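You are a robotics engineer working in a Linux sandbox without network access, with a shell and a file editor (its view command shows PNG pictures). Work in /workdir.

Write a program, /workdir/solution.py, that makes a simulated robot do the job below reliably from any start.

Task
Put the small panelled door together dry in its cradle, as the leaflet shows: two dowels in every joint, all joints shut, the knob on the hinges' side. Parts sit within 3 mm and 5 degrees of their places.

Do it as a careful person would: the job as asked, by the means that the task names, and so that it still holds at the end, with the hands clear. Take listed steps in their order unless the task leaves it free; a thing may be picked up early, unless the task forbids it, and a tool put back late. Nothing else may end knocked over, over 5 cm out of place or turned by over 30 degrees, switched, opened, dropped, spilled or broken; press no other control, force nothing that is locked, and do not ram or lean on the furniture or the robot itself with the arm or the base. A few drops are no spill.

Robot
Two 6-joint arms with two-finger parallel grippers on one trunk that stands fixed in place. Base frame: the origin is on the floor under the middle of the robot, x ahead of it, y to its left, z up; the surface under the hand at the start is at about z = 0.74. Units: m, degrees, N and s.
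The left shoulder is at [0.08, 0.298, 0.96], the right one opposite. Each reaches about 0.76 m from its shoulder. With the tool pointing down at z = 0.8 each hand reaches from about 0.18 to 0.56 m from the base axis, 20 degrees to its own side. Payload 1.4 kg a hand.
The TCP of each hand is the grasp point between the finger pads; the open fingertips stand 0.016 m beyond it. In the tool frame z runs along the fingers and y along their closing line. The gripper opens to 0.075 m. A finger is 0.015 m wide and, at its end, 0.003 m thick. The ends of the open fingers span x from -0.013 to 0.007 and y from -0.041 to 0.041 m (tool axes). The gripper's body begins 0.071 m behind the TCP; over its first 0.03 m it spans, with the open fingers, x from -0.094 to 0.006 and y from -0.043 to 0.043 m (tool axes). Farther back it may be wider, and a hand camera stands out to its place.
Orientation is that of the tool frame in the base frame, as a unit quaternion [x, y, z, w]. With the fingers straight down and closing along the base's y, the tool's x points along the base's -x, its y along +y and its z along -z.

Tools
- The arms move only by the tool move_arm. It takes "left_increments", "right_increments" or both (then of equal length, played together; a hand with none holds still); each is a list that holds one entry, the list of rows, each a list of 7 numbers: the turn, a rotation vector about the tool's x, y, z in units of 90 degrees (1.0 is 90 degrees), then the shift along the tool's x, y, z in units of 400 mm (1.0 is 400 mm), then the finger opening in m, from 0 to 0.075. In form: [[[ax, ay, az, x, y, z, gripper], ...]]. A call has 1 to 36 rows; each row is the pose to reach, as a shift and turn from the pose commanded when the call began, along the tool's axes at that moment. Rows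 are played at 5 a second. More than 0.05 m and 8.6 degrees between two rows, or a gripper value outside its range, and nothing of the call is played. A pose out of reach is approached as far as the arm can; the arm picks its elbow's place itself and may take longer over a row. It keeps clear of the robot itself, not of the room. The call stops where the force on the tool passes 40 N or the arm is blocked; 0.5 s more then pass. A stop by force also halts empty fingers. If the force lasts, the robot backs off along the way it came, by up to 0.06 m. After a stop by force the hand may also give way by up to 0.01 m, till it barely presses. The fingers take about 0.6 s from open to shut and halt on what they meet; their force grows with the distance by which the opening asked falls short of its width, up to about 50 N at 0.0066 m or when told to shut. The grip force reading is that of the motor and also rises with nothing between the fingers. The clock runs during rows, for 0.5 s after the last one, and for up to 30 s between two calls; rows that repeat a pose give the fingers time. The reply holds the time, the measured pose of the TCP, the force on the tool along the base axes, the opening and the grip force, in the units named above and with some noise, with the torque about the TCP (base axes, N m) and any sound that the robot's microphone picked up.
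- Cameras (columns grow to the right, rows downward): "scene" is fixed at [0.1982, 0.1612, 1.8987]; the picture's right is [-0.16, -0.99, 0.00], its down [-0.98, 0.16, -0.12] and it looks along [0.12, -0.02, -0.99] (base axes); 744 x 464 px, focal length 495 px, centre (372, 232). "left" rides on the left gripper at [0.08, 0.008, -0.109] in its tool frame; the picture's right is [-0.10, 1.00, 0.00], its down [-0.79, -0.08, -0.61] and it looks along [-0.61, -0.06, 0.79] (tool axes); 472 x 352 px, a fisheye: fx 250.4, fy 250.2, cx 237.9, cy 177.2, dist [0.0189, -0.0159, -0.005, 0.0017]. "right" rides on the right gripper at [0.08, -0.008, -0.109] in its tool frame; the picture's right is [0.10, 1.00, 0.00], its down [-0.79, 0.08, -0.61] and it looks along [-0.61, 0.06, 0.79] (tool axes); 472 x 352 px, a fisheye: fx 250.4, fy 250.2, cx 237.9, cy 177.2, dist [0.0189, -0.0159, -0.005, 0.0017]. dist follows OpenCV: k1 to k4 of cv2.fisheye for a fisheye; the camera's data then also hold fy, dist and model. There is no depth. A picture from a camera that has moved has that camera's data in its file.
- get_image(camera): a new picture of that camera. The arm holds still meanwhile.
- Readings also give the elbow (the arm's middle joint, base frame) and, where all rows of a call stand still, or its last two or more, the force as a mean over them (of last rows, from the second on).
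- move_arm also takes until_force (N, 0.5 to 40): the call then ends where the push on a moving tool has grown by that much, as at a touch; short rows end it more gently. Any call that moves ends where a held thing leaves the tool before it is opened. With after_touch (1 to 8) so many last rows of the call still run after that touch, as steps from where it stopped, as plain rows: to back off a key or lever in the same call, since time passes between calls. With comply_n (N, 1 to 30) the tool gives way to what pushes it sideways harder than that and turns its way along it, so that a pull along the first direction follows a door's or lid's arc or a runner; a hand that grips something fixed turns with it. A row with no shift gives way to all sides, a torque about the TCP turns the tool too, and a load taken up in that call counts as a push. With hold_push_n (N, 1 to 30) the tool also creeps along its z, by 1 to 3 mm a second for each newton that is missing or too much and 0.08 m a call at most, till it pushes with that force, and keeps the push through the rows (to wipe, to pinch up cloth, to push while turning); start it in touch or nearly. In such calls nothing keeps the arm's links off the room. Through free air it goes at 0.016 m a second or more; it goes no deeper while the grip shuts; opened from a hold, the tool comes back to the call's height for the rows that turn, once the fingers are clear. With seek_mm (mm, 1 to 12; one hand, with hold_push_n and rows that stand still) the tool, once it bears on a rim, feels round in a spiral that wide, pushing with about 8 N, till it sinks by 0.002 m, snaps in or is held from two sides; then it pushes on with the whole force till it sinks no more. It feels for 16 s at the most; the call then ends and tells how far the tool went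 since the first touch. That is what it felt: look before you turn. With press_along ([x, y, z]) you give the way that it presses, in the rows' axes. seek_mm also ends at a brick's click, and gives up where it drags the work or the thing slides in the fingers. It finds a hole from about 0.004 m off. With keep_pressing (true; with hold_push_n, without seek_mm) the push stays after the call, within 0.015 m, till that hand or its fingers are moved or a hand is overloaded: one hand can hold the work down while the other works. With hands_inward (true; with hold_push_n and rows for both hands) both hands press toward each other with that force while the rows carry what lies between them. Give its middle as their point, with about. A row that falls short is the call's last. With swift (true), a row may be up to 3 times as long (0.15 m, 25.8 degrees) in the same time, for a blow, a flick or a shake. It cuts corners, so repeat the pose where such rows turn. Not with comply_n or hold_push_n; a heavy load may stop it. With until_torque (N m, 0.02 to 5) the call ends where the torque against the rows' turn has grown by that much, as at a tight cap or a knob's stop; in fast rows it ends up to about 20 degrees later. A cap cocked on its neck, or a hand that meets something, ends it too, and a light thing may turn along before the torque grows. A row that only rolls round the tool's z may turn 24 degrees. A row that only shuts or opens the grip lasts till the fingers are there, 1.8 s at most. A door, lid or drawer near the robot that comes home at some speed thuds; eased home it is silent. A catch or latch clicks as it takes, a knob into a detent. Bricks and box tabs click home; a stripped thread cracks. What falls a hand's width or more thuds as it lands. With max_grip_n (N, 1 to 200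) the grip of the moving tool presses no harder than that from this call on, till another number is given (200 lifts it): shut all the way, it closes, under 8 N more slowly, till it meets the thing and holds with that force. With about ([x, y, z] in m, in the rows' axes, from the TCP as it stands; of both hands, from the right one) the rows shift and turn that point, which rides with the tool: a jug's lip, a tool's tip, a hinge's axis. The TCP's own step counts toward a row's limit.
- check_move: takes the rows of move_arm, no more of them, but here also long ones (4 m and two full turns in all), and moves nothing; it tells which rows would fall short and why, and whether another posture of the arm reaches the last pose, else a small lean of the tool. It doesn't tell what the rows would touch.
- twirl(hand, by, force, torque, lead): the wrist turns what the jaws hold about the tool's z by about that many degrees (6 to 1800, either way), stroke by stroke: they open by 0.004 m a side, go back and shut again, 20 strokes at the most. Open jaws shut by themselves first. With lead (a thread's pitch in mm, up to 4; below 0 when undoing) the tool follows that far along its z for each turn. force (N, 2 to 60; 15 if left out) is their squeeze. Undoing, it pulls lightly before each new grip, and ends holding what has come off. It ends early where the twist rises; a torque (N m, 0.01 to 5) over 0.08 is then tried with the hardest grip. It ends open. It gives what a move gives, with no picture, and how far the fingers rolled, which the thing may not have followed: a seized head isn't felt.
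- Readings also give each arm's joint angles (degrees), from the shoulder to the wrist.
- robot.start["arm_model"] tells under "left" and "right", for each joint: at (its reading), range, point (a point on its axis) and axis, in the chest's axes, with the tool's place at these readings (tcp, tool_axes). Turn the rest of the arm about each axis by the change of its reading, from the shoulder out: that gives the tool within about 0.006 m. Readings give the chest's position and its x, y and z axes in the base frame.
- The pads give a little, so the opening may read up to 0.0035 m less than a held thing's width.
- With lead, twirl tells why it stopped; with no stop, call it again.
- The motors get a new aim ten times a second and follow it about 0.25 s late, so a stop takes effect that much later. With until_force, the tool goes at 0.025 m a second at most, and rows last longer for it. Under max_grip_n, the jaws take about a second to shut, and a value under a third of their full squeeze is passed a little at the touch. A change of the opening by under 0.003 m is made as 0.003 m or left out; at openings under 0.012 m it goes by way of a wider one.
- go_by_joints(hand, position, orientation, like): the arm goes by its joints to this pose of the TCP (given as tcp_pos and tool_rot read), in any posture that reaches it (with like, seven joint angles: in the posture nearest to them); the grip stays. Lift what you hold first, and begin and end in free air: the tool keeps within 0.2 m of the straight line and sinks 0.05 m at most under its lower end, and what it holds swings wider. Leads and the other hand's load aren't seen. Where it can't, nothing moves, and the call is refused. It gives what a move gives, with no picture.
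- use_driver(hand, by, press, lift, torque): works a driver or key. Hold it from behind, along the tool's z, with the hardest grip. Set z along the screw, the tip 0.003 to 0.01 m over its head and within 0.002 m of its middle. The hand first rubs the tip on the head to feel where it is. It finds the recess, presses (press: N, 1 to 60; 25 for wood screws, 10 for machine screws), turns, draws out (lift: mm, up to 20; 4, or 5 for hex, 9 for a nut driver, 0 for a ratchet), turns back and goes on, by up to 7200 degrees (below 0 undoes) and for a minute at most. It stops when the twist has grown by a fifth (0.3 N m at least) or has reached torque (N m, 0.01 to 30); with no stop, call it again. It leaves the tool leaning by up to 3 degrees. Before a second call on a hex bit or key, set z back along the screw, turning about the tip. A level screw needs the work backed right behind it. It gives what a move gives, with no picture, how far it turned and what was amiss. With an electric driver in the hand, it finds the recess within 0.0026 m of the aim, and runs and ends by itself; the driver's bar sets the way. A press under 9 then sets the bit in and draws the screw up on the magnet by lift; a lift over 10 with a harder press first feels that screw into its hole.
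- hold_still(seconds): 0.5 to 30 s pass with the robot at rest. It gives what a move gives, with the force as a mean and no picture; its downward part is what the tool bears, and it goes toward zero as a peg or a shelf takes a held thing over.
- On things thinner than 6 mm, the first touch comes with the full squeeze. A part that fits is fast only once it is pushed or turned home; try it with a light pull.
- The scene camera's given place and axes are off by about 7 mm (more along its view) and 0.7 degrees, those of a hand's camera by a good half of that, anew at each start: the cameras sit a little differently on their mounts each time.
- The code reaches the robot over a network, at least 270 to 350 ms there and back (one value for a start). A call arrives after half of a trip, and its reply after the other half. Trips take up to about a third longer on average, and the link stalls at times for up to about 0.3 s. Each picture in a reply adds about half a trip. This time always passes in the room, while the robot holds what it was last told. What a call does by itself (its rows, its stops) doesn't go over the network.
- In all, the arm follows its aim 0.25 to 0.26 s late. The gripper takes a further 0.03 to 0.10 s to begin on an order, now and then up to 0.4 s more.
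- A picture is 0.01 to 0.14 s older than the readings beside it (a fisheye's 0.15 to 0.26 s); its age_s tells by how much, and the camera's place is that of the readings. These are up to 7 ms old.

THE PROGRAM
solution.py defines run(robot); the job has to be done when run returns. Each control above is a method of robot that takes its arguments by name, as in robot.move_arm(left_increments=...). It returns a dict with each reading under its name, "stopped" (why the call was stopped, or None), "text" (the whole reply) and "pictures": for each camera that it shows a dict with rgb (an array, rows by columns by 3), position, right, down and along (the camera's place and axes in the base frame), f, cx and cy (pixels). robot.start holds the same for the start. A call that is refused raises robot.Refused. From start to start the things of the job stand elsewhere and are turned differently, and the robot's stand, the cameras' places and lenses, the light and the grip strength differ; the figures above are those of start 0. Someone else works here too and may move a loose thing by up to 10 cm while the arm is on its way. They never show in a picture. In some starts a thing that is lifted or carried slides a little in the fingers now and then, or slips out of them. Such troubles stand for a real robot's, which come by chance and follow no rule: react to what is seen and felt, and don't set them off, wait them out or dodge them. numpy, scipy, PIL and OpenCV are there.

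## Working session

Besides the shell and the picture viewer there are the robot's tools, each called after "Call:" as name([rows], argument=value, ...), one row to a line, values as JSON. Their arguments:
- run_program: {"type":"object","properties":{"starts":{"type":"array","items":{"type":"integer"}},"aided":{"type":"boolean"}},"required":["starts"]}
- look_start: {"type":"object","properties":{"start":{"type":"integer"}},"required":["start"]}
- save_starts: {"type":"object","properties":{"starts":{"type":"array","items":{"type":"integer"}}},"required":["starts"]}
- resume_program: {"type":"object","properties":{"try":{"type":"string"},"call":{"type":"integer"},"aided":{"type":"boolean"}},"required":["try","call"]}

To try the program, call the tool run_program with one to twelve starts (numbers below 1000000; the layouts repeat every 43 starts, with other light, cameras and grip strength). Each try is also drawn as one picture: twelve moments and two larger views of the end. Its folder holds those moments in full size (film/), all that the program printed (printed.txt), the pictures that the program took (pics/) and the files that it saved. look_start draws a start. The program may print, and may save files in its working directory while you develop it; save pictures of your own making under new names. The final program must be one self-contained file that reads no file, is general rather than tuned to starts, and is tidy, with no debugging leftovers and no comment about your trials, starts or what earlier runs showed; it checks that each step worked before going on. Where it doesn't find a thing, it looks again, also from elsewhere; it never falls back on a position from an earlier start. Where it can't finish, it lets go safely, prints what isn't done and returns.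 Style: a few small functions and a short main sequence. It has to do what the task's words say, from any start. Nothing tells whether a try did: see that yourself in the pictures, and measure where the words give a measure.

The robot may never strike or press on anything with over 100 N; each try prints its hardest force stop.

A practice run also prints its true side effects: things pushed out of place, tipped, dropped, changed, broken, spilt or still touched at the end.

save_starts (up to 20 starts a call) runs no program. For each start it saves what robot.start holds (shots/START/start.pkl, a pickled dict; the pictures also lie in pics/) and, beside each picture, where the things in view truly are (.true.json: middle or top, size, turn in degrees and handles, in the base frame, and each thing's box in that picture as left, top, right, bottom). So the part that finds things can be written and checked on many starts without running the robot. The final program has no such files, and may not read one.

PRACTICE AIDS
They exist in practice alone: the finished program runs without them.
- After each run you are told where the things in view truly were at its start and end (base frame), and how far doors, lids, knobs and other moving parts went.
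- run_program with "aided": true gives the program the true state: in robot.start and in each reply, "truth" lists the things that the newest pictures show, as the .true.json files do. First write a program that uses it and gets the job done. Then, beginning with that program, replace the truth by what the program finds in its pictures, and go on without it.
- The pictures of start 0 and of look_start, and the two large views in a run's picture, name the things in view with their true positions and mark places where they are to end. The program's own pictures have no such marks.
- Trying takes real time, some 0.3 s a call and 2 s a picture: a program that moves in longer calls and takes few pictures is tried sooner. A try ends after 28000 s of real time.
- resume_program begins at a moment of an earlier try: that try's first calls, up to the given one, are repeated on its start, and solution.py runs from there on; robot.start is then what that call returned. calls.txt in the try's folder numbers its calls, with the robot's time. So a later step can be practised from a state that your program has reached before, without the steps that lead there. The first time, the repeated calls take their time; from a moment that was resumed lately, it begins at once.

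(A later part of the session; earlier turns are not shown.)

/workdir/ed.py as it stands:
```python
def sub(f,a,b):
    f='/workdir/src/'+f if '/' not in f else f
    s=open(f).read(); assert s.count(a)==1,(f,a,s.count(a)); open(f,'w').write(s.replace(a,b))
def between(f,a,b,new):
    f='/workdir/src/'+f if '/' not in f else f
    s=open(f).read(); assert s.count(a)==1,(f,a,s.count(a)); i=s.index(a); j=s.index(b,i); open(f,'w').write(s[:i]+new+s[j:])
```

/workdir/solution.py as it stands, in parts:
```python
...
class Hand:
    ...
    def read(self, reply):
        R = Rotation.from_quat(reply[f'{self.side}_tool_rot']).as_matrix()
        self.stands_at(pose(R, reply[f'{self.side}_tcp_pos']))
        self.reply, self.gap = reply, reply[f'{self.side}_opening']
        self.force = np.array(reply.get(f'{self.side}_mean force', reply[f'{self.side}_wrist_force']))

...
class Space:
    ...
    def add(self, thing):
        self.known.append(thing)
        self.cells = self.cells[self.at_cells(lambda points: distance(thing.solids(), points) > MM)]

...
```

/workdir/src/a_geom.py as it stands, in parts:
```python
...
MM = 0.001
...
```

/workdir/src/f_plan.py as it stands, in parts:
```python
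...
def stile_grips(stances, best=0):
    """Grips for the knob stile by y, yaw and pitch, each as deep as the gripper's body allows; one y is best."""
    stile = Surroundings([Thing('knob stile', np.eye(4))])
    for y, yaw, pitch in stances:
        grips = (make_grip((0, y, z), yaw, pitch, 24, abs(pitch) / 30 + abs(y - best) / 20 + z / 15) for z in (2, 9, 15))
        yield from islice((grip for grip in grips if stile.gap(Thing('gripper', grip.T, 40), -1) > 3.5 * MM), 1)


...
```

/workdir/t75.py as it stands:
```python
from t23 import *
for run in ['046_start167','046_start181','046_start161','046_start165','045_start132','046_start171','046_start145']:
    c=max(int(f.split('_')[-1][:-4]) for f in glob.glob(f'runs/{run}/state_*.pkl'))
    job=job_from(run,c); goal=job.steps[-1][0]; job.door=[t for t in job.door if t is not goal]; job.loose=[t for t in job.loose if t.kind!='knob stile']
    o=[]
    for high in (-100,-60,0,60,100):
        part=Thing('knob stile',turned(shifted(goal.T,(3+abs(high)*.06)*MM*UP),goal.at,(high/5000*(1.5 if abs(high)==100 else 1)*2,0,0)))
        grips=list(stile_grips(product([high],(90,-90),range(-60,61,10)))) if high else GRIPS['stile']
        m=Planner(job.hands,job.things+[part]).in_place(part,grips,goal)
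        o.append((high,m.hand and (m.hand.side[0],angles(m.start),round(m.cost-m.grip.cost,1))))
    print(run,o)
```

```bash
cd /workdir && cat src/b_see.py src/c_hand.py
```

```text
# ---------------------------------------------------------------- pictures

class View:
    """A picture with its camera's pose T, and the gripper that shows in it."""

    def __init__(self, picture, T, gripper):
        self.rgb, self.T, self.gripper = np.asarray(picture['rgb']), T, gripper
        self.focal = np.array([picture['f'], picture['fy']])
        self.centre = np.array([picture['cx'], picture['cy']])
        self.fisheye = picture['dist']

    @property
    def eye(self):
        return self.T[:3, 3]

    def move(self, T):
        """Gives the camera another pose; its gripper goes with it."""
        self.gripper.T = T @ inv(self.T) @ self.gripper.T
        self.T = T

    @cached_property
    def tones(self):
        """Brightness and red minus blue, in linear light."""
        light = cv2.GaussianBlur((self.rgb.astype(np.float32) / 255 + 0.02) ** 2, (0, 0), 0.6)
        return np.dstack([light.mean(-1), 1.3 * (light[..., 0] - light[..., 2])])

    @cached_property
    def warmth(self):
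        """Near zero on the blue table, a third on grey things and over a half on wood."""
        colour = cv2.GaussianBlur(self.rgb.astype(np.float32), (0, 0), 0.7) + 6
        warmth = np.log(colour[..., 0] / colour[..., 2])
        return warmth - min(np.percentile(warmth, 8), -0.2)

    def strange_wood(self, known):
        """One where wood shows on the table that belongs to no known thing."""
        table = np.zeros(self.warmth.shape, np.uint8)
        cv2.fillPoly(table, [self.project(rectangle(-251, 411, -601, 598, 0, 20)[:, :3]).astype(np.int32)], 1)
        for thing in known:
            outline = cv2.convexHull(self.project(thing.points()).round().astype(np.int32))
            cv2.fillPoly(table, [outline], 0)
            cv2.polylines(table, [outline], True, 0, 3)
        return table * (self.warmth > 0.5)

    def bare(self, thing, things):
        """The share of a thing in whose place bare table shows; 0 if it is mostly hidden."""
        points = (0.7 * thing.points() + 0.3 * thing.at)[::1 + len(thing.shape.points) // 60]
        seen = self.clear(points, [t for t in things if t is not thing])
        blue = cv2.erode((self.warmth < 0.15).astype(np.uint8), np.ones((7, 7)))
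        return sample(blue, self.project(points[seen])).mean() if seen.mean() > 0.4 else 0

    def misses(self, thing, things):
        return self.bare(thing, things) > 0.5

    def slopes(self, leeway):
        """Eight pictures, one under the other: how surely an edge of each direction lies within so many pixels."""
        du, dv = np.gradient(self.tones, axis=(1, 0))
        slopes = np.dstack([length(du * np.cos(a) + dv * np.sin(a)) for a in np.arange(8) * np.pi / 8])
        steepest = slopes.max(-1, keepdims=True) + 1e-9
        slopes = np.clip(8 * steepest / self.tones[..., :1] ** 0.75 - 0.4, 0, 1) * (slopes / steepest) ** 6
        slopes = cv2.dilate(slopes.astype(np.float32), np.ones((2 * leeway - 1,) * 2))
        slopes = cv2.GaussianBlur(slopes, (0, 0), leeway / 2)
        return np.vstack(np.moveaxis(105 + 150 * slopes - 105 * slopes.mean(-1, keepdims=True), -1, 0)).round().astype(np.uint8)

    def match(self, uv, run, slopes):
        """How well edges run by these pixels in these directions."""
        layer = np.round(np.arctan2(run[..., 0], -run[..., 1]) / np.pi * 8) % 8
        return (sample(slopes, uv + layer[..., None] * (0, len(self.rgb))) / 150 - 0.7) * self.shows(uv)

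    def project(self, points, T=None):
        T = self.T if T is None else T
        local = (points - T[..., None, :3, 3]) @ T[..., :3, :3]
        off_axis = np.maximum(np.hypot(local[..., 0], local[..., 1]), 1e-9)
        angle = np.minimum(np.arctan2(off_axis, local[..., 2]), 1.5)
        radius = angle * np.polyval([*self.fisheye[::-1], 1], angle ** 2)
        return local[..., :2] * (radius / off_axis)[..., None] * self.focal + self.centre

    def shows(self, uv):
        inside = np.all((uv > 4) & (uv < np.array(self.rgb.shape[1::-1]) - 5), axis=-1)
        return inside & (length(uv - self.centre) < 255)

    def clear(self, points, things):
        """Which points the view shows, past these things and its own gripper."""
        clear = self.shows(self.project(points))
        solids = np.concatenate([self.gripper.shape.seen @ inv(self.gripper.T)] + [t.solids() for t in things])
        points = points[clear]
        points = points + (self.eye - points) * (2.5 * MM / length(self.eye - points))[:, None]
        clear[clear] = ~hidden(self.eye, points, solids, 0.8 * MM)
        return clear

    def open_edges(self, thing, others):
        """The thing's edge samples that this view can see."""
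        edges = thing.edges(self.eye)
        if thing.kind == 'gripper':
            return edges
        return edges[self.clear(edges[:, :3], [t for t in others if t is not thing])]

    def find_edges(self, points, directions, reach):
        """Per edge sample: pixels that it moves across per metre, pixels to the edge found, and its strength."""
        uv = self.project(points)
        rates = np.stack([self.project(points + 1e-4 * axis) - uv for axis in np.eye(3)], -1) / 1e-4
        along = (rates @ directions[..., None])[..., 0]
        along /= length(along)[:, None] + 1e-9
        across, steps = along[:, ::-1] * [1, -1], np.arange(-reach - 1, reach + 1.01, 0.5)
        strip = uv[:, None] + steps[:, None] * across[:, None]
        profile = sum(sample(self.tones, strip + k * along[:, None], cv2.INTER_CUBIC) for k in (-1, 0, 1)) / 3
        slope = 4 * length(profile[:, 2:] - profile[:, :-2]) / profile[..., 0].mean(1)[:, None].clip(1e-3) ** 0.75
        before, here, after, steps = slope[:, :-2], slope[:, 1:-1], slope[:, 2:], steps[2:-2]
        peaks = here * ((here >= before) & (here > after))
        best = np.arange(len(uv)), (np.minimum(peaks, 1 + 0.2 * peaks) * np.exp(-1.5 * (steps / reach) ** 2)).argmax(1)
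        fine = (before - after)[best] / np.minimum((before - 2 * here + after)[best], -1e-6)
        return (across[:, None] @ rates)[:, 0], steps[best[1]] + 0.25 * fine.clip(-1, 1), peaks[best]


def sample(image, uv, how=cv2.INTER_LINEAR):
    if not uv.size:
        return np.zeros(uv.shape[:-1] + image.shape[2:])
    rows = np.resize(uv.astype(np.float32), (uv.size // 1024 + 1, 512, 2))
    found = cv2.remap(image, rows, None, how, borderMode=cv2.BORDER_REPLICATE)
    return found.reshape(-1, *image.shape[2:])[:uv.size // 2].reshape(uv.shape[:-1] + image.shape[2:])


@dataclass
class Fit:
    move: np.ndarray
    information: np.ndarray
    support: float
    samples: int


def spread(*sigmas):
    """Standard deviations of a pose, from three in mm and three in degrees."""
    return np.maximum(np.array(sigmas, float), 1e-3) * ([MM] * 3 + [DEG] * 3)


def align(group, views, others, sigma, pivot=None, reaches=(4, 3, 2, 1.5), radius=np.inf, move=np.eye(4)):
    """Finds how a group of things must move for its edges to fit the views: by about sigma, in the pivot's axes.

    Only the edges within a radius of the pivot count. They are first sought where the given move takes them.
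    """
    pivot = group[0].T if pivot is None else pivot
    seen = [(view, np.vstack([view.open_edges(thing, others) for thing in group])) for view in views]
    seen = [(view, edges[near]) for view, edges in seen if (near := length(edges[:, :3] - pivot[:3, 3]) < radius).any()]
    x = untwist(inv(pivot) @ move @ pivot)
    if not seen:
        return Fit(move, np.zeros((6, 6)), 0.0, 0)
    for reach in reaches:
        found = []
        for view, edges in seen:
            points = carry(move, edges[:, :3])
            rates, gap, strength = view.find_edges(points, edges[:, 3:] @ move[:3, :3].T, reach)
            turning = np.cross(points - carry(pivot, x[:3]), rates)
            found.append(np.c_[rates @ pivot[:3, :3], turning @ pivot[:3, :3], gap, strength])
        found = np.vstack(found)
        J, gap, trust = found[:, :6], found[:, 6], np.clip(2 * found[:, 7] - 0.4, 0, 1)
        step = np.zeros(6)
        for width in (0.8, 0.5, 0.3, 0.25):
            weight = 4 * trust / (1 + ((gap - J @ step) / (width * reach)) ** 2) ** 2
            information = J.T @ (weight[:, None] * J)
            step = np.linalg.solve(information + np.diag(sigma ** -2.0), J.T @ (weight * gap) - x / sigma ** 2)
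        x += step
        move = pivot @ twist(x) @ inv(pivot)
    return Fit(move, information, np.mean(trust * (abs(gap - J @ step) < 0.6)), len(gap))


def locate(view, landmarks, others, sigma, attempts):
    """Corrects a view's pose by the edges of things whose places are known: by the best of fits with different reaches."""
    fit = max((align(landmarks, [view], others, sigma, view.T, reaches) for reaches in attempts),
              key=lambda fit: fit.support - length(carry(fit.move, view.gripper.at) - view.gripper.at) / (100 * MM))
    view.move(inv(fit.move) @ view.T)
    return fit


CRADLE = [Thing('cradle', np.eye(4)), Thing('hinge stile', pose(p=(0, 0, 22.5 * MM)))]


def search(view, edges, pivot, doubt):
    """The move that lays edges best on a picture's, among random mixtures of the rows of doubt in the pivot's axes."""
    edges = edges[::1 + len(edges) // 300]
    run = view.project(edges[:, :3] + 1e-4 * edges[:, 3:]) - view.project(edges[:, :3])
    random, mixtures = np.random.default_rng(0), np.zeros((1, len(doubt)))
    for count, scale, leeway in ((1500, 1.3, 5), (500, 0.35, 4), (350, 0.2, 2), (250, 0.1, 1)):
        mixtures = np.resize(mixtures, (count * len(doubt), len(doubt)))
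        mixtures[30:] += scale * random.normal(size=mixtures[30:].shape)
        moves = pivot @ twists(mixtures @ doubt) @ inv(pivot)
        slopes = view.slopes(leeway)
        score = np.concatenate([view.match(view.project(carry(part, edges[:, :3])), run, slopes).mean(1)
                                for part in np.array_split(moves, 3 * len(doubt))])
        order = np.argsort(0.003 * (mixtures ** 2).sum(1) - score)[:30]
        mixtures = mixtures[order]
    return moves[order[0]]


def camera_pose(picture):
    axes = np.array([picture['right'], picture['down'], picture['along']]).T
    return pose(Rotation.from_matrix(axes).as_matrix(), picture['position'])


# ---------------------------------------------------------------- a hand

# The model of an arm: foot (6), joint zeros (6), bending per N m (6), play (6), camera on its mount (6).
MODEL_GUESS = np.r_[0, 0, 0, 0, -0.8, 0, np.zeros(6), 0.05, 0.03, 0.05, 0.62, 0.75, 0.35, -0.12, 0, 0, 0, -0.03, 0, np.zeros(6)] * DEG
MODEL_SPREAD = np.r_[spread(60, 90, 3, 0.3, 0.5, 2), np.array([0.01, 2, 2, 2, 3, 1.5]) * DEG,
                     np.array([0.001, 0.05, 0.08, 0.3, 0.3, 0.1, 0.05, 0.02, 0.02, 0.03, 0.06, 0.06]) * DEG,
                     spread(4, 4, 9, 0.5, 0.5, 0.5)]
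BENCH_GUESS = pose(p=(0.47, 0.08, 0.74))
JOINT_SCATTER = np.array([0.06, 0.03, 0.04, 0.07, 0.12, 0.15]) * DEG
PLAY = 0.14 * DEG
STIFFNESS = np.array([80, 80, 80, 10, 10, 10])
DESCENT_BIAS = np.array([0, 0.4, 0, 0, 0, 0]) * DEG
FLEX = np.array([0.05, 0.05, 0.07, 0.4, 0.6, 0.35]) * DEG
LASTING_PUSH = 8


class Hand:
    """An arm with its gripper and camera. Its readings are turned into true poses by a model fitted to pictures."""

    def __init__(self, robot, side):
        self.robot, self.side, self.sign = robot, side, 1 if side == 'left' else -1
        self.foot = pose(p=(0.06, 0.3 * self.sign, 0.96))
        self.stand, self.spread = inv(BENCH_GUESS) @ self.foot, MODEL_SPREAD
        self.mount = pose(rz(self.sign * 5.65 * DEG)) @ CAMERA_MOUNT
        self.model, self.sightings, self.finger_fits = MODEL_GUESS, {}, []
        self.opening, self.lag, self.strain, self.q = 0.075, np.zeros(6), np.zeros(6), None
        self.load, self.tip, self.bias, self.adrift, self.shunned = None, np.zeros(3), DESCENT_BIAS, False, []
        self.read(robot.start)
        self.aim = self.q

    def read(self, reply):
        R = Rotation.from_quat(reply[f'{self.side}_tool_rot']).as_matrix()
        self.stands_at(pose(R, reply[f'{self.side}_tcp_pos']))
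        self.reply, self.gap = reply, reply[f'{self.side}_opening']
        self.force = np.array(reply.get(f'{self.side}_mean force', reply[f'{self.side}_wrist_force']))

    def stands_at(self, reading):
        q = inverse(inv(self.foot) @ reading)
        if self.q is not None:
            self.lag = np.clip(self.lag + (q - self.q) / PLAY, -1, 1)
        self.q = q

    @staticmethod
    def bend(model, torques, lag):
        """True joint angles less the read ones."""
        return model[6:12] + model[12:18] * torques + model[18:24] * lag

    @property
    def base(self):
        return self.stand @ twist(self.model[:6])

    @property
    def camera(self):
        return self.mount @ twist(self.model[24:])

    def tool_at(self, q):
        return self.base @ forward(q + self.bend(self.model, weight_torques(q), self.lag) + FLEX * self.strain)

    @property
    def tool(self):
        return self.tool_at(self.q)

    def joints_for(self, T):
        """The readings at which the tool truly has this pose."""
        q = inverse(inv(self.base) @ T)
        return q - self.bend(self.model, weight_torques(q), self.lag) - FLEX * self.strain

    def within_reach(self, T, pivot, most=50):
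        """The readings for a pose that leans about a pivot as little as the arm needs, and that lean in degrees."""
        axis = np.cross(pivot - self.base[:3, 3], UP)
        for lean in sorted(np.arange(-most, most + 0.1, 0.5), key=abs):
            q = self.joints_for(turned(T, pivot, axis / length(axis) * lean * DEG))
            if room(q) > 1.5 * DEG:
                return q, abs(lean)
        return None, np.inf

    def near(self, T):
        """The readings for a pose, leaning about the tip of what it holds if need be."""
        q, _ = self.within_reach(T, carry(T, self.tip))
        if q is None:
            raise NoWay(f'the {self.side} arm does not reach there')
        return q

    def gripper(self, T=None, opening=None):
        opening = self.gap if opening is None else opening
        return Thing('gripper', self.tool if T is None else T, round(opening / MM))

    def body(self, T, opening=None):
        """The gripper with the tool at a pose, and what it holds or else how it is at another opening."""
        return [self.gripper(T), Thing(self.load.kind, T @ self.load.T) if self.load else self.gripper(T, opening)]

    def lowest(self, T):
        return min(part.points()[:, 2].min() for part in self.body(T))

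    def call(self, control, **arguments):
        """Uses a control of the robot. After a stop it is not known where the motors aim: the hand is adrift."""
        try:
            self.read(getattr(self.robot, control)(**arguments))
        except self.robot.Refused as refusal:
            raise Trouble(f'the robot refused a move: {refusal}') from None
        if self.load and self.opening == 0 and self.gap < 2 * MM:
            kind, self.load, self.tip = self.load.kind, None, np.zeros(3)
            self.give_up_aim()
            raise Trouble(f'the {kind} has slipped from the fingers')
        if self.reply['stopped']:
            self.give_up_aim()
            raise Stopped(f"the {self.side} arm was stopped: {self.reply['stopped']}")

    def give_up_aim(self):
        self.aim, self.strain, self.adrift = self.q, np.zeros(6), True

    def regain_aim(self):
        """Rises into free air and sets the aim anew."""
        self.travel([self.near(shifted(self.tool, z * MM * UP)) for z in (20, 40, 60, 80)], 0.025)
        self.go_by_joints(self.aim)

    def play_rows(self, aims, step=0.048):
        """Moves through these joint angles, one row each, or more where they lie over a step apart."""
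        joints, turn = [self.aim], min(step / 0.15, 8.4 * DEG)
        for aim in aims:
            way = offset(forward(joints[-1]), forward(aim))
            joints += list(np.linspace(joints[-1], aim, 2 + int(max(length(way[:3]) / step, length(way[3:]) / turn)))[1:])
        for first in range(1, len(joints), 36):
            back = inv(forward(self.aim))
            rows = [untwist(back @ forward(q)) for q in joints[first:first + 36]]
            rows = [[*map(float, row[3:] / (90 * DEG)), *map(float, row[:3] / 0.4), float(self.opening)] for row in rows]
            self.call('move_arm', **{f'{self.side}_increments': [rows]})
            self.aim = joints[first:first + 36][-1]
        if not (self.strain.any() or self.adrift) and length(forward(self.aim)[:3, 3] - forward(self.q)[:3, 3]) > 45 * MM:
            self.give_up_aim()
            raise Stopped(f'the {self.side} arm does not follow')

    def travel(self, waypoints, step=0.04, rest=1):
        """Moves by the joints through the waypoints, in rows of at most step that ease in and out."""
        path, self.bias = [self.aim], DESCENT_BIAS
        if not waypoints:
            return
        for q in waypoints:
            path += list(np.linspace(path[-1], q, 5)[1:])
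        poses = [forward(q) for q in path]
        moves = np.array([offset(a, b) for a, b in zip(poses, poses[1:])])
        need = np.r_[0, np.cumsum(np.maximum(length(moves[:, :3]) / step, length(moves[:, 3:]) / (8 * DEG)) + 1e-6)]
        share = np.linspace(0, 1, int(1.3 * need[-1]) + 2)[1:]
        share -= 0.29 * np.sin(2 * np.pi * share) / (2 * np.pi)
        joints = np.array([np.interp(share * need[-1], need, column) for column in np.array(path).T]).T
        self.play_rows(list(joints) + [path[-1]] * rest)

    def glide(self, poses, step=8 * MM):
        """Moves slowly through poses that lie close together."""
        self.play_rows([self.near(T) + self.bias for T in [*poses, poses[-1]]], step)

    def steer(self, T, heights):
        """Comes down through heights in mm over a pose, and corrects the aim each time for sag and friction."""
        for height in heights:
            q = self.near(shifted(T, height * MM * UP))
            self.glide([shifted(T, height * MM * UP)])
            self.bias = self.bias + 0.5 * (q - self.q)
            log('      steer', height, (carry(self.tool, self.tip) - carry(self.tool_at(q), self.tip)) / MM, (self.q - q) / DEG)  # DEV
            if length((self.tool - self.tool_at(q))[:2, 3]) > 12 * MM:
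                raise NoWay(f'the {self.side} arm strays from its way')

    def lower(self, T):
        """Comes down to a pose in ever smaller steps."""
        top = self.above(T) / MM
        for height in (max(top - 8, 8), *np.arange(top - 14, 11, -12), 8, 4, 1.5, 0, -0.5, -1):
            if self.above(T) > (max(height, 0) + 0.8) * MM:
                self.steer(T, [height])
            if self.above(T) > (height + 8) * MM:
                raise Trouble('the fingers have landed on something')

    def relax(self):
        """Stops pushing."""
        if self.strain.any():
            self.strain = np.zeros(6)
            self.play_rows(list(np.linspace(self.aim, self.q, 6)[1:]))

    def pushing(self, T, force, sway=0 * UP):
        """The aim at which the tool, turned about its tip by a sway, pushes this tip down with a force at a pose.

        The joints are soft, so each is aimed as far ahead as its share of the push bends it.
        """
        T = shifted(T, -0.04 * MM * force * UP)
        tip = carry(T, self.tip)
        self.strain = force * (np.array([UP, np.cross(tip - T[:3, 3], UP)]) @ self.base[:3, :3]).ravel() @ jacobian(self.q)
        q, _ = self.within_reach(T, tip, 10)
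        q, swing = self.joints_for(T) if q is None else q, self.joints_for(turned(T, tip, sway)) - self.joints_for(T)
        return q + swing * next((share for share in (1, 0.5) if room(q + share * swing) > 0), 0) - self.strain / STIFFNESS

    def press(self, T, force, sways=()):
        """Pushes down over a pose, rocking by the sways, and eases a hard push; returns how far above it the tip then is."""
        def ramp(a, b):
            return [*np.linspace(a, b, 3 + int(abs(b - a).max() / (3 * DEG)))[1:], b]

        if self.adrift:
            return self.above(T)
        level = shifted(T, self.above(T) * UP)
        full, *rocking = [self.pushing(level, force, sway) for sway in (0 * UP, *sways)]
        with suppress(Stopped):
            self.play_rows([*ramp(self.aim, full), *rocking, full, *ramp(full, self.pushing(level, min(force, LASTING_PUSH)))])
        log('  press', force, len(sways), (carry(self.tool, self.tip) - carry(T, self.tip)) / MM, offset(T, self.tool)[3:] / DEG, self.force)  # DEV
        if force and length((carry(self.tool, self.tip) - carry(T, self.tip))[:2]) > 11 * MM:
            raise Trouble(f'the {self.load.kind} has strayed from its place')
        return self.above(T)

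    def above(self, T):
        """How much higher the tip is than it would be at a pose."""
        return (carry(self.tool, self.tip) - carry(T, self.tip))[2]

    def go_by_joints(self, q):
        T = self.foot @ forward(q)
        self.call('go_by_joints', hand=self.side, position=T[:3, 3].tolist(),
                  orientation=Rotation.from_matrix(T[:3, :3]).as_quat().tolist())
        self.aim, self.adrift = q, False

    def parked(self):
        return inverse(pose(pointing(self.sign * 60 * DEG, 0), (0.08, 0.19 * self.sign, 0.04)))

    def set_opening(self, opening):
        self.opening = float(opening)
        self.play_rows([self.aim] * 2)

    def picture(self):
        picture = self.robot.get_image(camera=self.side)['pictures'][self.side]
        self.stands_at(camera_pose(picture) @ inv(self.mount))
        view = View(picture, self.tool @ self.camera, self.gripper())
        view.stance = (*self.q, *weight_torques(self.q), *self.lag)
        return view

    def stands_beside(self, other):
        """Takes the bench's place over from the other arm."""
        self.stand = shifted(self.stand, other.model[:3] * (1, 1, 0))
        self.spread = np.r_[15 * MM, 15 * MM, MODEL_SPREAD[2:]]

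    def predict(self, model, stance):
        """The poses of tool and camera that a model tells for the joints' readings, torques and lag."""
        q, torques, lag = np.reshape(stance, (3, 6))
        tool = self.stand @ twist(model[:6]) @ forward(q + self.bend(model, torques, lag))
        return tool, tool @ self.mount @ twist(model[24:])

    def expect(self, view):
        view.gripper.T, view.T = self.predict(self.model, view.stance)

    def fit_fingers(self, view):
        """Notes where the fingers show, which tells how the camera sits on its mount."""
        self.expect(view)
        fingers = Thing('gripper', view.gripper.T, view.gripper.opening)
        if not self.finger_fits:
            edges = fingers.shape.edges
            rim = 1.5 * MM * np.outer(np.sign(edges[:, 1] * edges[:, 0]), (0, 1, 0))
            outside, inside = (carry(fingers.T, edges[:, :3] + side * rim) for side in (1, -1))
            light = cv2.GaussianBlur(np.log(view.rgb.max(-1).astype(np.float32) + 10), (0, 0), 1)
            shifts = product(range(-12, 13, 2), range(-12, 13, 2), range(-27, 28, 3))
            poses = np.array([view.T @ pose(p=np.array(shift) * MM) for shift in shifts])
            lit = [sample(light, view.project(p, poses)).mean(1) for p in (outside, inside)]
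            fingers.T = view.T @ inv(poses[np.argmax(lit[0] - lit[1])]) @ fingers.T
        fit = align([fingers], [view], [], spread(5, 5, 9, 0.4, 0.4, 0.4), view.T)
        if fit.support > 0.65:
            self.finger_fits.append((inv(fit.move @ fingers.T) @ view.T, np.linalg.cholesky(fit.information / 4 + np.eye(6)).T))

    def sight(self, view, door):
        """Looks for the cradle in a view, as widely as the model is in doubt, and keeps what shows for the model."""
        self.expect(view)
        scatter = np.kron(np.eye(2), self.base[:3, :3]) @ jacobian(view.stance[:6])
        scatter[:3] += np.cross(scatter[3:].T, view.eye - view.gripper.at).T
        scatter = np.kron(np.eye(2), view.T[:3, :3].T) @ scatter * JOINT_SCATTER
        doubt = [100 * untwist(inv(view.T) @ self.predict(self.model + row / 100, view.stance)[1]) for row in self.doubts]
        doubt = np.vstack([doubt, scatter.T])
        sigma = length(doubt.T)
        unsure = length(sigma[3:]) > 1 * DEG
        edges = np.vstack([view.open_edges(thing, door) for thing in CRADLE])
        if len(edges) < (250 if unsure else 30):
            return
        if unsure:
            view.move(inv(search(view, edges, view.T, np.linalg.cholesky(doubt.T @ doubt).T)) @ view.T)
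        fit = locate(view, CRADLE, door, np.minimum(2 * sigma, spread(15, 15, 15, 3, 3, 3)), [(4, 3, 3, 2, 1.5)])
        log('  sight', sigma / UNIT, round(fit.support, 2), fit.samples)  # DEV
        if fit.support < (0.72 if unsure else 0.6):
            return self.expect(view)
        scatter = 2 * np.linalg.inv(fit.information + np.eye(6)) + scatter @ scatter.T
        self.sightings[view.stance] = view.T, np.linalg.inv(np.linalg.cholesky(scatter))

    def refit(self):
        def misfit(model):
            parts = [weight @ untwist(inv(T) @ self.predict(model, stance)[1])
                     for stance, (T, weight) in self.sightings.items()]
            parts += [weight @ untwist(inv(T) @ self.mount @ twist(model[24:])) for T, weight in self.finger_fits]
            parts = [part / (1 + part @ part / 20) ** 0.25 for part in parts]
            return np.concatenate([*parts, (model - MODEL_GUESS) / self.spread])
        fit = least_squares(misfit, self.model, x_scale=MODEL_SPREAD, max_nfev=10)
        self.model = fit.x
        self.doubts = np.linalg.inv(np.linalg.cholesky(fit.jac.T @ fit.jac))

    def learn(self, view, door):
        """Fits the model anew, also to where the fingers and the cradle show in this view."""
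        self.fit_fingers(view)
        self.refit()
        self.sight(view, door)
        self.refit()

    def review(self, views, door):
        """Goes over the views once more with the model as it now is."""
        for view in views:
            self.sight(view, door)
        self.refit()
        if len(self.sightings) < 3 or not self.finger_fits:
            raise Trouble(f'the {self.side} camera does not show the cradle well enough')
        for view in views:
            self.sight(view, door)
```

```bash
cd /workdir && cat src/d_survey.py src/e_find.py
```

```text
# ---------------------------------------------------------------- the survey

HEADROOM = 0.165
# Where each hand looks from: a point on the bench, and the tool's yaw, pitch and roll in degrees.
LOOKOUTS = {
    'left': [((0, 0), (-25, -10, 0)), ((0, -60), (-90, -5, 0)), ((0, 30), (-85, -15, 25)), ((-90, 60), (-50, -15, -12)),
             ((0, 20), (70, -25, 0)), ((60, 200), (0, 5, 10)), ((150, 120), (-35, 20, 0)),
             ((-60, 300), (-70, -15, -10)), ((-100, 330), (10, -25, 0)), ((120, 430), (20, 20, 0)),
             ((100, 300), (85, -10, -30)), ((-80, 470), (75, 0, 0)), ((60, 480), (60, 15, 0))],
    'right': [((0, -160), (20, -10, 0)), ((0, -60), (90, -5, 0)), ((20, -60), (85, -20, -25)),
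              ((-90, -150), (45, -15, 12)), ((0, -330), (80, -20, -20)), ((150, -120), (35, 20, 0)),
              ((80, -280), (0, 5, -10)), ((-80, -380), (-15, -25, 0)), ((80, -480), (-25, 15, 0)),
              ((30, -330), (-80, -20, 20)), ((-100, -470), (-75, 0, 0)), ((30, -500), (-55, 10, 0))],
}


def lookout(hand, target, angles):
    """A pose that aims the camera at a point of the bench from above all things, or as near to that as the arm gets."""
    R, height = pointing(*angles * DEG), HEADROOM + 15 * MM
    sight = R @ (-0.5, 0, 0.866)
    eye = np.array([*target, 0]) * MM + sight * (height + 0.12) / sight[2]
    place = eye - R @ hand.mount[:3, 3]
    place[2] = max(place[2], height - (gripper_shape(75).points @ R[2]).min())
    outward = (place - hand.base[:3, 3]) * (1, 1, 0)
    for back in sorted(np.arange(-0.2, 0.4, 0.01), key=abs):
        T = pose(R, place - back * outward / length(outward))
        if room(q := hand.joints_for(T)) > 4 * DEG and length(forward(q)[:2, 3]) > 0.15:
            return T
    raise NoWay(f'the {hand.side} arm does not reach its lookout')


# ---------------------------------------------------------------- finding things

class Space:
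    """The cells above the table through which the views don't see its blue, and that no known thing fills."""
    CELL, CORNER, SIZE = 2.5 * MM, np.array([-252.5, -602.5, 5]) * MM, (230, 481, 24)

    def __init__(self, views, known):
        self.views, self.known, self.cells = views, [], np.indices(self.SIZE, np.int16).reshape(3, -1).T
        votes, self.slopes = np.zeros(len(self.cells), np.uint8), lru_cache(None)(View.slopes)
        for view in views:
            votes += self.look_up(view, view.warmth < 0.15)
            self.cells, votes = self.cells[votes < 2], votes[votes < 2]
        for thing in known:
            self.add(thing)

    def at_cells(self, measure):
        """A measure of points, taken at each cell."""
        parts = np.array_split(self.cells, 1 + len(self.cells) // 40000)
        return np.concatenate([measure(part * self.CELL + self.CORNER) for part in parts])

    def look_up(self, view, mask):
        """What a mask over a view holds at each cell."""
        mask = mask.astype(np.uint8)
        return self.at_cells(lambda points: sample(mask, uv := view.project(points), cv2.INTER_NEAREST) * view.shows(uv))

    def add(self, thing):
        self.known.append(thing)
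        self.cells = self.cells[self.at_cells(lambda points: distance(thing.solids(), points) > MM)]

    def guesses(self, kind, rests, least):
        """Of poses with these rotations and heights, those that strange wood fills best and surrounds least."""
        shape, wood = SHAPES[kind], np.zeros(self.SIZE, np.float32)
        votes = sum(self.look_up(view, view.strange_wood(self.known)) for view in self.views)
        wood[tuple(self.cells.T)] = 1 if kind == 'leaflet' else np.minimum(0.2 + votes / 10, 1)
        probes = np.random.default_rng(0).uniform(shape.points.min(0) - 0.01, shape.points.max(0) + 0.01, (20000, 3))
        depth = distance(shape.solids, probes)
        core, halo = probes[(depth < -2 * MM) & (depth > -0.01)], probes[(depth > 4 * MM) & (depth < 9 * MM)]
        rows, small = [], kind == 'dowel'
        for k, (R, z) in enumerate(rests):
            cells = self.cells[self.cells[:, 2] == round(((z if small else 0.012) - self.CORNER[2]) / self.CELL)]
            cells = (cells if small else cells[~(cells[:, :2] % 2).any(1)]) * (1, 1, 0)
            shares = []
            for points in (core, halo):
                points = points @ R.T + (z - self.CORNER[2]) * UP
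                points = points[(points[:, 2] > -2 * MM) & (points[:, 2] < (0.055 if small else 0.018))][:40]
                indices = (np.ravel_multi_index((cells + step).T, self.SIZE, 'clip') for step in np.round(points / self.CELL).astype(int))
                shares.append(sum(wood.flat[index] for index in indices) / len(points))
            fill, places = shares[0] - 0.6 * shares[1], cells * self.CELL + (*self.CORNER[:2], z)
            rows.append(np.c_[fill, np.full(len(cells), k), places][fill > least])
        rows = np.vstack(rows)
        rows = rows[np.argsort(-rows[:, 0])[:60000 if small else 2000]]
        poses = np.array([pose(R) for R, _ in rests])[rows[:, 1].astype(int)]
        poses[:, :3, 3] = rows[:, 2:]
        best = np.flatnonzero(self.borne(poses) | (not small))[:9000]
        match = np.concatenate([self.rate(kind, part, 1 if small else 3) for part in np.array_split(poses[best], 4)])
        return poses[best][np.argsort(-least * rows[best, 0] - match)]

    def borne(self, poses):
        """Which of these dowels don't stand upright in the air or in a solid thing."""
        feet, borne = poses[:, :3, 3] - 20 * MM * UP, abs(poses[:, 2, 2]) < np.cos(7 * DEG)
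        for thing in self.known:
            gap = distance(thing.solids(), feet + 2.5 * MM * UP)
            borne |= (distance(thing.solids(), feet - 2.5 * MM * UP) < 0) & ((gap > 0) | (thing.kind == 'rack'))
        return borne | (feet[:, 2] < 2.5 * MM)

    def rate(self, kind, poses, leeway):
        """How well the upper edges of a shape match the views at each of many poses."""
        edges, small = SHAPES[kind].edges[SHAPES[kind].edges[:, 2] > -12 * MM], kind == 'dowel'
        edges = edges[::1 + len(edges) // 50]
        total, count = 0, 2
        for view in self.views:
            turned = facing(kind, poses, view.eye)
            uv = view.project(carry(turned, edges[:, :3]))
            run = view.project(carry(turned, edges[:, :3] + 1e-4 * edges[:, 3:])) - uv
            match, weight = view.match(uv, run, self.slopes(view, leeway)).mean(1), view.shows(uv).mean(1)
            if small:
                tops = carry(turned, [(0, 0, 17 * MM)])[:, 0]
                weight = view.clear(tops, self.known) * np.minimum(1, (0.3 / length(view.eye - tops)) ** 2)
                match *= weight * (sample(view.warmth, view.project(tops)) > 0.6)
            total, count = total + match, count + weight
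        return total / count

    def best_fit(self, kind, T):
        """A thing fitted to the views from this pose and from the likeliest ones near it, with its support."""
        freedom = spread(3, 3, 3, 8, 8, 8) if kind == 'dowel' else spread(5, 5, 0, 0, 0, 8 if kind.endswith('rail') else 2)
        best, random = (0, Thing(kind, T)), np.random.default_rng(0)
        for _ in range(4):
            thing = Thing(kind, T)
            for reaches in ((4, 3, 3), (3, 2, 1.5)):
                fit = refine(thing, self.views, self.known, freedom, reaches)
            best = max(best, (fit.support * (fit.samples > 80), thing), key=lambda pair: pair[0])
            if not 0.25 < best[0] < 0.68 or not self.plausible(best[1]):
                break
            centre = pose(p=best[1].at)
            near = centre @ twists(0.7 * freedom * random.normal(size=(400, 6))) @ inv(centre) @ best[1].T
            T = near[np.argmax(self.rate(kind, near, 1))]
        return best

    def find(self, kind, rests, total, wood=0.3, support=0.45):
        """Looks for things of a kind until so many are known; returns the new ones."""
        found, missing = [], total - sum(thing.kind.endswith(kind) for thing in self.known)
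        poses = self.guesses(kind, rests, wood) if missing > 0 else []
        for _ in range(missing + 6):
            if len(found) == missing or not len(poses):
                break
            score, thing = self.best_fit(kind, poses[0])
            good = score > support and self.plausible(thing)
            log('   ', kind, thing.at / MM, 'tilt %.0f' % (np.arccos(abs(thing.T[2, 2]).clip(0, 1)) / DEG), round(score, 2), 0, self.rate(kind, thing.T[None], 1)[0], good)  # DEV
            if good:
                found.append(thing)
                self.add(thing)
                poses = poses[distance(thing.solids(), poses[:, :3, 3]) > 4.5 * MM]
            else:
                poses = poses[length(poses[:, :3, 3] - poses[0, :3, 3]) > 7 * MM]
        return found

    def plausible(self, thing):
        body = 0.8 * thing.points() + 0.2 * thing.at
        depth = min(np.percentile(distance(t.solids(), body), 50 if t.kind == 'rack' else 10) for t in self.known)
        return min(depth, body[:, 2].min() + MM) > 0 and (thing.kind != 'dowel' or self.borne(thing.T[None]) & (self.rate('dowel', thing.T[None], 1) > 0.16))


def refine(thing, views, others, sigma, reaches=(4, 3, 2, 1.5)):
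    """Moves a thing to where the views show it, by about sigma in the bench's axes."""
    fit = align([thing], views, others, sigma, pose(p=thing.at), reaches)
    thing.T = fit.move @ thing.T
    return fit


def resting(kind, yaws, R=np.eye(3)):
    """Rotations and heights of a shape that rests on the table."""
    return [(rz(yaw * DEG) @ R, -(SHAPES[kind].points @ R[2]).min()) for yaw in yaws]


HALF_TURN = pose(rz(np.pi))
UPRIGHT_DOWELS = [(np.eye(3), z * MM) for z in (20, 26, 30, 42)]
FALLEN_DOWELS = resting('dowel', range(0, 180, 15), ry(90 * DEG)) + [
    (rz(yaw * DEG) @ ry(tilt * DEG), z * MM) for tilt, heights in ((70, (12, 20, 28)), (50, (15, 22, 30)), (25, (20, 28)))
    for z in heights for yaw in range(0, 360, 20)]
FALLEN_RAILS = resting('rail', range(0, 180, 6), ry(90 * DEG)) + resting('rail', range(0, 180, 6), rx(90 * DEG))


def groove_shade(rail, side, shift, views, others):
    """How much darker than beside it a rail is where it may have a groove, if that lies aside by a shift in mm."""
    spots = np.array([(shift, side * 22, z) for z in (-55, 55)] + [(shift, side * 25, z) for z in (-20, 10, 40)]) * MM
    normals = np.array([-UP, UP] + [(0, side, 0)] * 3) @ rail.T[:3, :3].T
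    rows = [carry(rail.T, spots + (x * MM, 0, 0)) for x in (-7, 0, 7)]
    shade, count = 0, 1e-9
    for view in views:
        sight = view.eye - rows[1]
        weight = (normals * sight).sum(1).clip(0) ** 2 / length(sight) ** 6
        weight *= np.all([view.clear(row, [t for t in others if t is not rail]) for row in rows], axis=0)
        one, middle, other = (sample(view.tones, view.project(row))[:, 0] for row in rows)
        shade, count = shade + weight @ (1 - middle / np.minimum(one, other)).clip(-0.2), count + weight.sum()
    return shade / count


def note_grooves(rail, views, others):
    """Notes for both narrow sides of a rail the darkest groove that has been seen there."""
    shades = [max(groove_shade(rail, side, shift, views, others) for shift in (-2.5, 0, 2.5)) for side in (1, -1)]
    log('    grooves', np.array(shades))  # DEV
    rail.shades = np.maximum(rail.shades, shades)


def name_rails(rails, door):
    """The rail whose sides are most alike is the middle one; the others are turned to have the groove along their y."""
    middle = max(rails, key=lambda rail: min(rail.shades) - max(rail.shades) / 2, default=None)
    for rail in rails:
        rail.kind = 'middle rail' if rail is middle and RAILS[1] not in door else 'end rail'
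        if rail.kind == 'end rail' and rail.shades[1] > rail.shades[0]:
            rail.T, rail.shades = rail.T @ HALF_TURN, rail.shades[::-1]


def square_up(dowel, things):
    """Turns a dowel about its axis so that its y is level; one that about stands or lies is taken to do so."""
    axis = dowel.T[:3, 2] * np.copysign(1, dowel.T[2, 2])
    propped = min(distance(t.solids(), dowel.points()).min() for t in things if t is not dowel) < 2.5 * MM
    tilt = np.arccos(min(axis[2], 1))
    tilt = 0 if tilt < 7 * DEG else 90 * DEG if tilt > (83 if propped else 65) * DEG else tilt
    on_table = tilt == 90 * DEG and (dowel.at[2] < 8 * MM or not propped)
    dowel.T = pose(rz(np.arctan2(axis[1], axis[0])) @ ry(tilt), (*dowel.at[:2], 5 * MM if on_table else dowel.at[2]))


def best_of(things, views, others, sigma):
    """Fits each of some guesses to the views; returns the best one and its support."""
    supports = [refine(thing, views, others, sigma).support for thing in things]
    log('    best', things[0].kind, np.round(supports, 2) * 100)  # DEV
    return things[np.argmax(supports)], max(supports)


def find_trunk(views, hands, things):
    """The robot's own trunk, placed by the lower edge of the plate at its front."""
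    x, y, _ = np.mean([(hand.base - hand.foot)[:3, 3] for hand in hands], axis=0)
    guesses = [Thing('trunk', pose(p=(x + more * MM, y, -BENCH_GUESS[2, 3]))) for more in range(-32, 33, 8)]
    trunk, support = best_of(guesses, views, things, spread(5, 0, 0, 0, 0, 0))
    return trunk if support > 0.5 else None


def panel_in(stand, side, space):
    """The panel that stands or leans in a slot of the stand, if there is one."""
    panels = [Thing('panel', stand.T @ pose(ry(lean * DEG), (0, side * 60 * MM, 3 * MM)) @ pose(p=(0, 0, 49 * MM)))
              for lean in (0, -2, 2, -4, 4)]
    panel, support = best_of(panels, space.views, space.known, spread(2, 2, 0.3, 1, 1, 1))
    return panel if support > 0.3 else None


def take_stock(views, door, earlier):
    """The loose things that the views show. Dowels and rails known from earlier are first sought where they were.

    If dowels are missing in the end, those whose places are hidden are taken to be there still.
    """
    space, unseen = Space(views, door), []
    for thing in (t for t in earlier if t.family in ('dowel', 'rail')):
        support, found = space.best_fit(thing.kind, thing.T)
        thing = replace(thing, T=found.T)
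        gone = sum(view.misses(thing, space.known) for view in views) > 1
        log('    earlier', thing.kind, thing.at / MM, round(support, 2), gone)  # DEV
        if support > 0.55 and not gone and space.plausible(thing):
            space.add(thing)
        elif not (support or gone) and thing.kind == 'dowel':
            unseen.append(thing)
    space.find('leaflet', resting('leaflet', range(-20, 21, 2)), 1)
    space.find('rack', resting('rack', range(0, 180, 3)), 1)
    for stile in space.find('knob stile', resting('knob stile', range(0, 360, 2)), 1):
        knobs = [carry(stile.T, [(side * 27 * MM, y * MM, 0) for y in (-5, 0, 5)]) for side in (-1, 1)]
        seen = [sum((sample(view.warmth, view.project(knob)) > 0.15) | ~view.clear(knob, []) for view in views) for knob in knobs]
        log('    knob', seen)  # DEV
        if seen[1].sum() > seen[0].sum():
            stile.T = stile.T @ HALF_TURN
    space.find('stand', resting('stand', range(0, 180, 3)), 1)
    for stand, side in product([t for t in space.known if t.kind == 'stand'], (-1, 1)):
        if panel := panel_in(stand, side, space):
            space.add(panel)
    space.find('rail', resting('rail', range(0, 180, 10)), 3)
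    space.find('rail', FALLEN_RAILS, 3)
    for rests, wood, support in ((UPRIGHT_DOWELS, 0.05, 0.55), (FALLEN_DOWELS, 0.45, 0.33), (UPRIGHT_DOWELS, 0.3, 0.55)):
        space.find('dowel', rests, 12, wood, support)
    loose = space.known[len(door):] + unseen[:12 - sum(thing.kind == 'dowel' for thing in space.known)]
    for thing in loose:
        if thing.family == 'rail':
            note_grooves(thing, views, space.known)
        elif thing.kind == 'dowel':
            square_up(thing, space.known)
    name_rails([thing for thing in loose if thing.family == 'rail'], door)
    return loose


def farther_than_it_looks(thing, view):
    """A dowel seems nearer than it is, the more so the flatter it is seen: this shift makes up for that."""
    sight = (thing.at - view.eye) / length(thing.at - view.eye)
    return sight * min(0.5 / sight[2] ** 2, 3) * MM * (thing.kind == 'dowel')


def seen_in_door(part, views, things):
    """A part of the door as the views show it: as it should be if they hardly show it, None if it is gone."""
    seen, pivot = Thing(part.kind, part.T), pose(p=part.at)
    others = [seen if t is part else t for t in things]
    view = max(views, key=lambda view: len(view.open_edges(seen, others)))
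    edges = view.open_edges(seen, others)
    if len(edges) < 12:
        return seen
    rise, tilt = {'panel': (15, 0.2), 'stile': (10, 2)}.get(part.family, (5, 0.2))
    move = search(view, edges, pivot, np.diag(spread(0, 0, rise, tilt, 0, 0))[2:4])
    sigma = spread(0.5, 0.5, 10, tilt, 0.2, 0.3)

    def merit(fit):
        moved = Thing(part.kind, fit.move @ part.T)
        return fit.support - (0.1 + view.bare(moved, [t for t in things if t is not part])) * (abs(fit.move[2, 3]) > 2 * MM)

    fit = max((align([seen], views, others, sigma, pivot, move=move) for move in (np.eye(4), move)), key=merit)
    seen.T = fit.move @ seen.T
    log('  seen', part.kind, part.at[1:] / MM, round(move[2, 3] / MM, 1), offset(part.T, seen.T) / UNIT, round(fit.support, 2), fit.samples)  # DEV
    return seen if fit.support > (0.2 if part.kind == 'panel' else 0.35) else None
```

```bash
cd /workdir && sed -i 's/product(\[high\],(90,-90),range(-60,61,10))))/product(np.multiply((1,.8,.6),high),(90,-90),range(-60,61,10)),high))/; s/angles(m.start),/angles(m.start),round(m.grip.T[1,3]*1000),/' t75.py && OMP_NUM_THREADS=1 python t75.py; grep -n "stile_grips" src/*.py; cat dryA.txt dryB.txt | grep -v route | cut -c1-260
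```

```text
046_start167 [(-100, ('r', 'yaw 90 pitch 57', -100, np.float64(4.4))), (-60, ('r', 'yaw 90 pitch 59', -60, np.float64(7.1))), (0, ('l', 'yaw 90 pitch -30', 50, np.float64(5.4))), (60, ('l', 'yaw -90 pitch 59', 36, np.float64(3.1))), (100, ('l', 'yaw -90 pitch 57', 60, np.float64(8.9)))]
046_start181 [(-100, ('r', 'yaw 90 pitch 57', -100, np.float64(2.1))), (-60, ('l', 'yaw -90 pitch 41', -60, np.float64(5.1))), (0, ('l', 'yaw 90 pitch -22', 32, np.float64(3.2))), (60, ('l', 'yaw 90 pitch -19', 36, np.float64(5.0))), (100, None)]
046_start161 [(-100, ('r', 'yaw -90 pitch -47', -100, np.float64(3.0))), (-60, ('r', 'yaw 90 pitch 49', -60, np.float64(2.7))), (0, ('r', 'yaw -90 pitch -30', -50, np.float64(2.6))), (60, ('l', 'yaw -90 pitch 59', 60, np.float64(5.4))), (100, ('l', 'yaw 90 pitch -47', 100, np.float64(3.6)))]
046_start165 [(-100, ('r', 'yaw 90 pitch 57', -100, np.float64(1.8))), (-60, ('r', 'yaw 90 pitch 59', -60, np.float64(1.8))), (0, ('l', 'yaw 90 pitch -22', 32, np.float64(4.1))), (60, ('l', 'yaw -90 pitch 49', 36, np.float64(2.8))), (100, ('l', 'yaw 90 pitch -37', 80, np.float64(5.2)))]
045_start132 [(-100, ('r', 'yaw 90 pitch 57', -100, np.float64(2.1))), (-60, ('r', 'yaw 90 pitch 59', -60, np.float64(2.0))), (0, ('l', 'yaw 90 pitch 0', 26, np.float64(5.3))), (60, ('l', 'yaw -90 pitch 59', 48, np.float64(2.8))), (100, ('l', 'yaw 90 pitch -57', 100, np.float64(4.9)))]
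046_start171 [(-100, ('r', 'yaw 90 pitch -3', -100, np.float64(1.5))), (-60, ('r', 'yaw 90 pitch -1', -60, np.float64(1.5))), (0, ('l', 'yaw -90 pitch 15', -26, np.float64(1.4))), (60, ('l', 'yaw -90 pitch -1', 60, np.float64(1.2))), (100, ('l', 'yaw -90 pitch -3', 100, np.float64(1.4)))]
046_start145 [(-100, ('l', 'yaw -90 pitch 33', -100, np.float64(1.7))), (-60, ('l', 'yaw -90 pitch 21', -60, np.float64(1.7))), (0, ('l', 'yaw 90 pitch -0', 26, np.float64(2.6))), (60, ('l', 'yaw -90 pitch 9', 60, np.float64(2.0))), (100, ('l', 'yaw 90 pitch -7', 100, np.float64(2.4)))]
src/f_plan.py:86:def stile_grips(stances, best=0):
src/f_plan.py:114:    'stile': [*stile_grips((side * y, side * 90, p) for side, p, y in KNOB_IN_SIGHT),
src/g_work.py:431:            grips = list(stile_grips(product(np.multiply((1, 0.8, 0.6), high / MM), (90, -90), range(-60, 61, 10)), high / MM))
```

```bash
cd /workdir && python - <<'E'
from ed import *
sub('src/g_work.py','''            grips = list(stile_grips(product(np.multiply((1, 0.8, 0.6), high / MM), (90, -90), range(-60, 61, 10)), high / MM))''','''            stances = product(np.linspace(1, 0.4, 4) * high / MM, (90, -90), range(-60, 61, 10))
            grips = list(stile_grips(stances, high / MM))''')
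E
sed -i 's/np.multiply((1,.8,.6),high)/np.linspace(1,.4,4)*high/' t75.py; OMP_NUM_THREADS=1 python t75.py | cut -c1-400 | head -3; cat t61.py; sleep 200; cat dryA.txt dryB.txt | grep -v route | cut -c1-260
```

```text
046_start167 [(-100, ('r', 'yaw 90 pitch 57', -100, np.float64(4.4))), (-60, ('r', 'yaw 90 pitch 59', -60, np.float64(7.1))), (0, ('l', 'yaw 90 pitch -30', 50, np.float64(5.4))), (60, ('l', 'yaw -90 pitch 59', 36, np.float64(3.1))), (100, ('l', 'yaw -90 pitch 57', 40, np.float64(3.9)))]
046_start181 [(-100, ('r', 'yaw 90 pitch 57', -100, np.float64(2.1))), (-60, ('l', 'yaw -90 pitch 41', -60, np.float64(5.1))), (0, ('l', 'yaw 90 pitch -22', 32, np.float64(3.2))), (60, ('l', 'yaw 90 pitch -19', 36, np.float64(5.0))), (100, ('l', 'yaw 90 pitch -17', 40, np.float64(7.8)))]
046_start161 [(-100, ('r', 'yaw -90 pitch -47', -100, np.float64(3.0))), (-60, ('r', 'yaw 90 pitch 49', -60, np.float64(2.7))), (0, ('r', 'yaw -90 pitch -30', -50, np.float64(2.6))), (60, ('l', 'yaw -90 pitch 59', 60, np.float64(5.4))), (100, ('l', 'yaw 90 pitch -47', 100, np.float64(3.6)))]
exec(open('t33.py').read().split("job=Job.__new__")[0].replace("; print('rows',len(rows))",""))
job=Job.__new__(Job); job.hands=H; job.door=list(CRADLE); job.loose=[]; job.trunk=None; job.busy=None; job.stale=False
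import lib
calls=[]
class V: pass
def dp(hand):
    v=V(); v.gripper=h.gripper(h.tool); v.eye=(v.gripper.T@h.camera)[:3,3]; return v,np.eye(4)
job.door_picture=dp; job.sight_goal=lambda move,mouth: job.seated(move); job.inspect=lambda hand,T: (calls.append('inspect'),job.go(hand,T))
m.stuck=None
orig=m.reply
def reply():
    T=m.cmd; tip=carry(h.tool_at(inverse(inv(h.foot)@T)),h.tip)
    if tip[2]<floor[0]: T=shifted(T,(floor[0]-tip[2])*UP)
    m.stuck=T if not h.strain.any() else m.stuck
    return orig()
floor=[.0445]; m.reply=reply
try: job.start_in(mv)
except Trouble as e: print('T',e,calls)
 1 036 L5 L5 L5 L5 R5 L3 | L4 L2 ~eL2 L1 | L6(24) L6(24) | R5 R6 R9 L12 R14 ~dR1 L4 | L5(22) 38s
 2 046 L5 R6 R3 R4 R3 L3 | L2 R1 R2 | L3(16) L3(8) | R3 R3 R3 R3 R6 R9 | L5(15) 37s
 5 041 L3 L5 L4 L3 L3 R5 | L2 L2 L3 | L5(24) L5(24) | R5 L3 L4 L5 R6 L7 | L5(-0) 29s
 8 036 L6 L4 R6 L5 L3 R4 | L3 L5 L1 | L3(16) L3(8) | R5 R4 L3 R4 R6 R7 | L4(-0) 41s
10 044 L3 L3 L3 L6 L4 L3 | L2 L1 L1 | L3(8) L3(8) | L4 L4 L4 L4 R5 L5 | L4(-0) 35s
12 041 L4 R4 L3 R4 L3 L3 | L5 L2 L1 | L3(16) L3(8) | R5 R4 L3 R5 R5 R10 | L5(-0) 29s
14 042 R5 R4 L6 R6 L3 L3 | L1 L4 ~eL1 R1 | L8(32) L4(16) | R4 L3 R4 R5 R5 L7 | ~kR4(-0) L5(22) 63s
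```

```bash
cd /workdir && cat > final.sh <<'E'
#!/bin/sh
cd /workdir; cat src/[a-w]_*.py | grep -v '# DEV$' > solution.py; python -m py_compile solution.py
E
chmod +x final.sh; cp solution.py old/solution_dev046.py; mkdir -p old/src_c14a; cp src/*.py old/src_c14a/; ./final.sh; wc solution.py; grep -n -E "DEV|log\(|snap|REC|UNIT|sys\.|traceback|open\(|checkpoint|compare" solution.py; python - <<'E'
import ast,re,builtins
src=open('/workdir/solution.py').read(); tree=ast.parse(src)
defs=set(); uses={}
for n in ast.walk(tree):
    if isinstance(n,(ast.FunctionDef,ast.ClassDef)): defs.add(n.name)
    if isinstance(n,ast.Name):
        if isinstance(n.ctx,ast.Store): defs.add(n.id)
        else: uses[n.id]=uses.get(n.id,0)+1
    if isinstance(n,ast.Attribute): uses[n.attr]=uses.get(n.attr,0)+isinstance(n.ctx,ast.Load)
    if isinstance(n,ast.arg): defs.add(n.arg)
    if isinstance(n,ast.alias): defs.add((n.asname or n.name).split('.')[0])
    if isinstance(n,ast.ExceptHandler) and n.name: defs.add(n.name)
print('unused',sorted(d for d in defs if not uses.get(d)))
names={n.id for n in ast.walk(tree) if isinstance(n,ast.Name)}
print('undefined',sorted(n for n in names if n not in defs and not hasattr(builtins,n)))
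# per-function unused locals
for f in ast.walk(tree):
    if isinstance(f,ast.FunctionDef):
        st={n.id for n in ast.walk(f) if isinstance(n,ast.Name) and isinstance(n.ctx,ast.Store)}|{a.arg for a in f.args.args}
        ld={n.id for n in ast.walk(f) if isinstance(n,ast.Name) and isinstance(n.ctx,ast.Load)}
        if st-ld-{'_','self'}: print(f.name,st-ld-{'_','self'})
print([ (i+1,len(l)) for i,l in enumerate(src.split('\n')) if len(l)>130])
E
```

```text
 1960 12918 97644 solution.py
413:        warmth = np.log(colour[..., 0] / colour[..., 2])
828:            light = cv2.GaussianBlur(np.log(view.rgb.max(-1).astype(np.float32) + 10), (0, 0), 1)
unused ['_', '__init__']
undefined []
[(583, 134), (962, 138), (1035, 157)]
```

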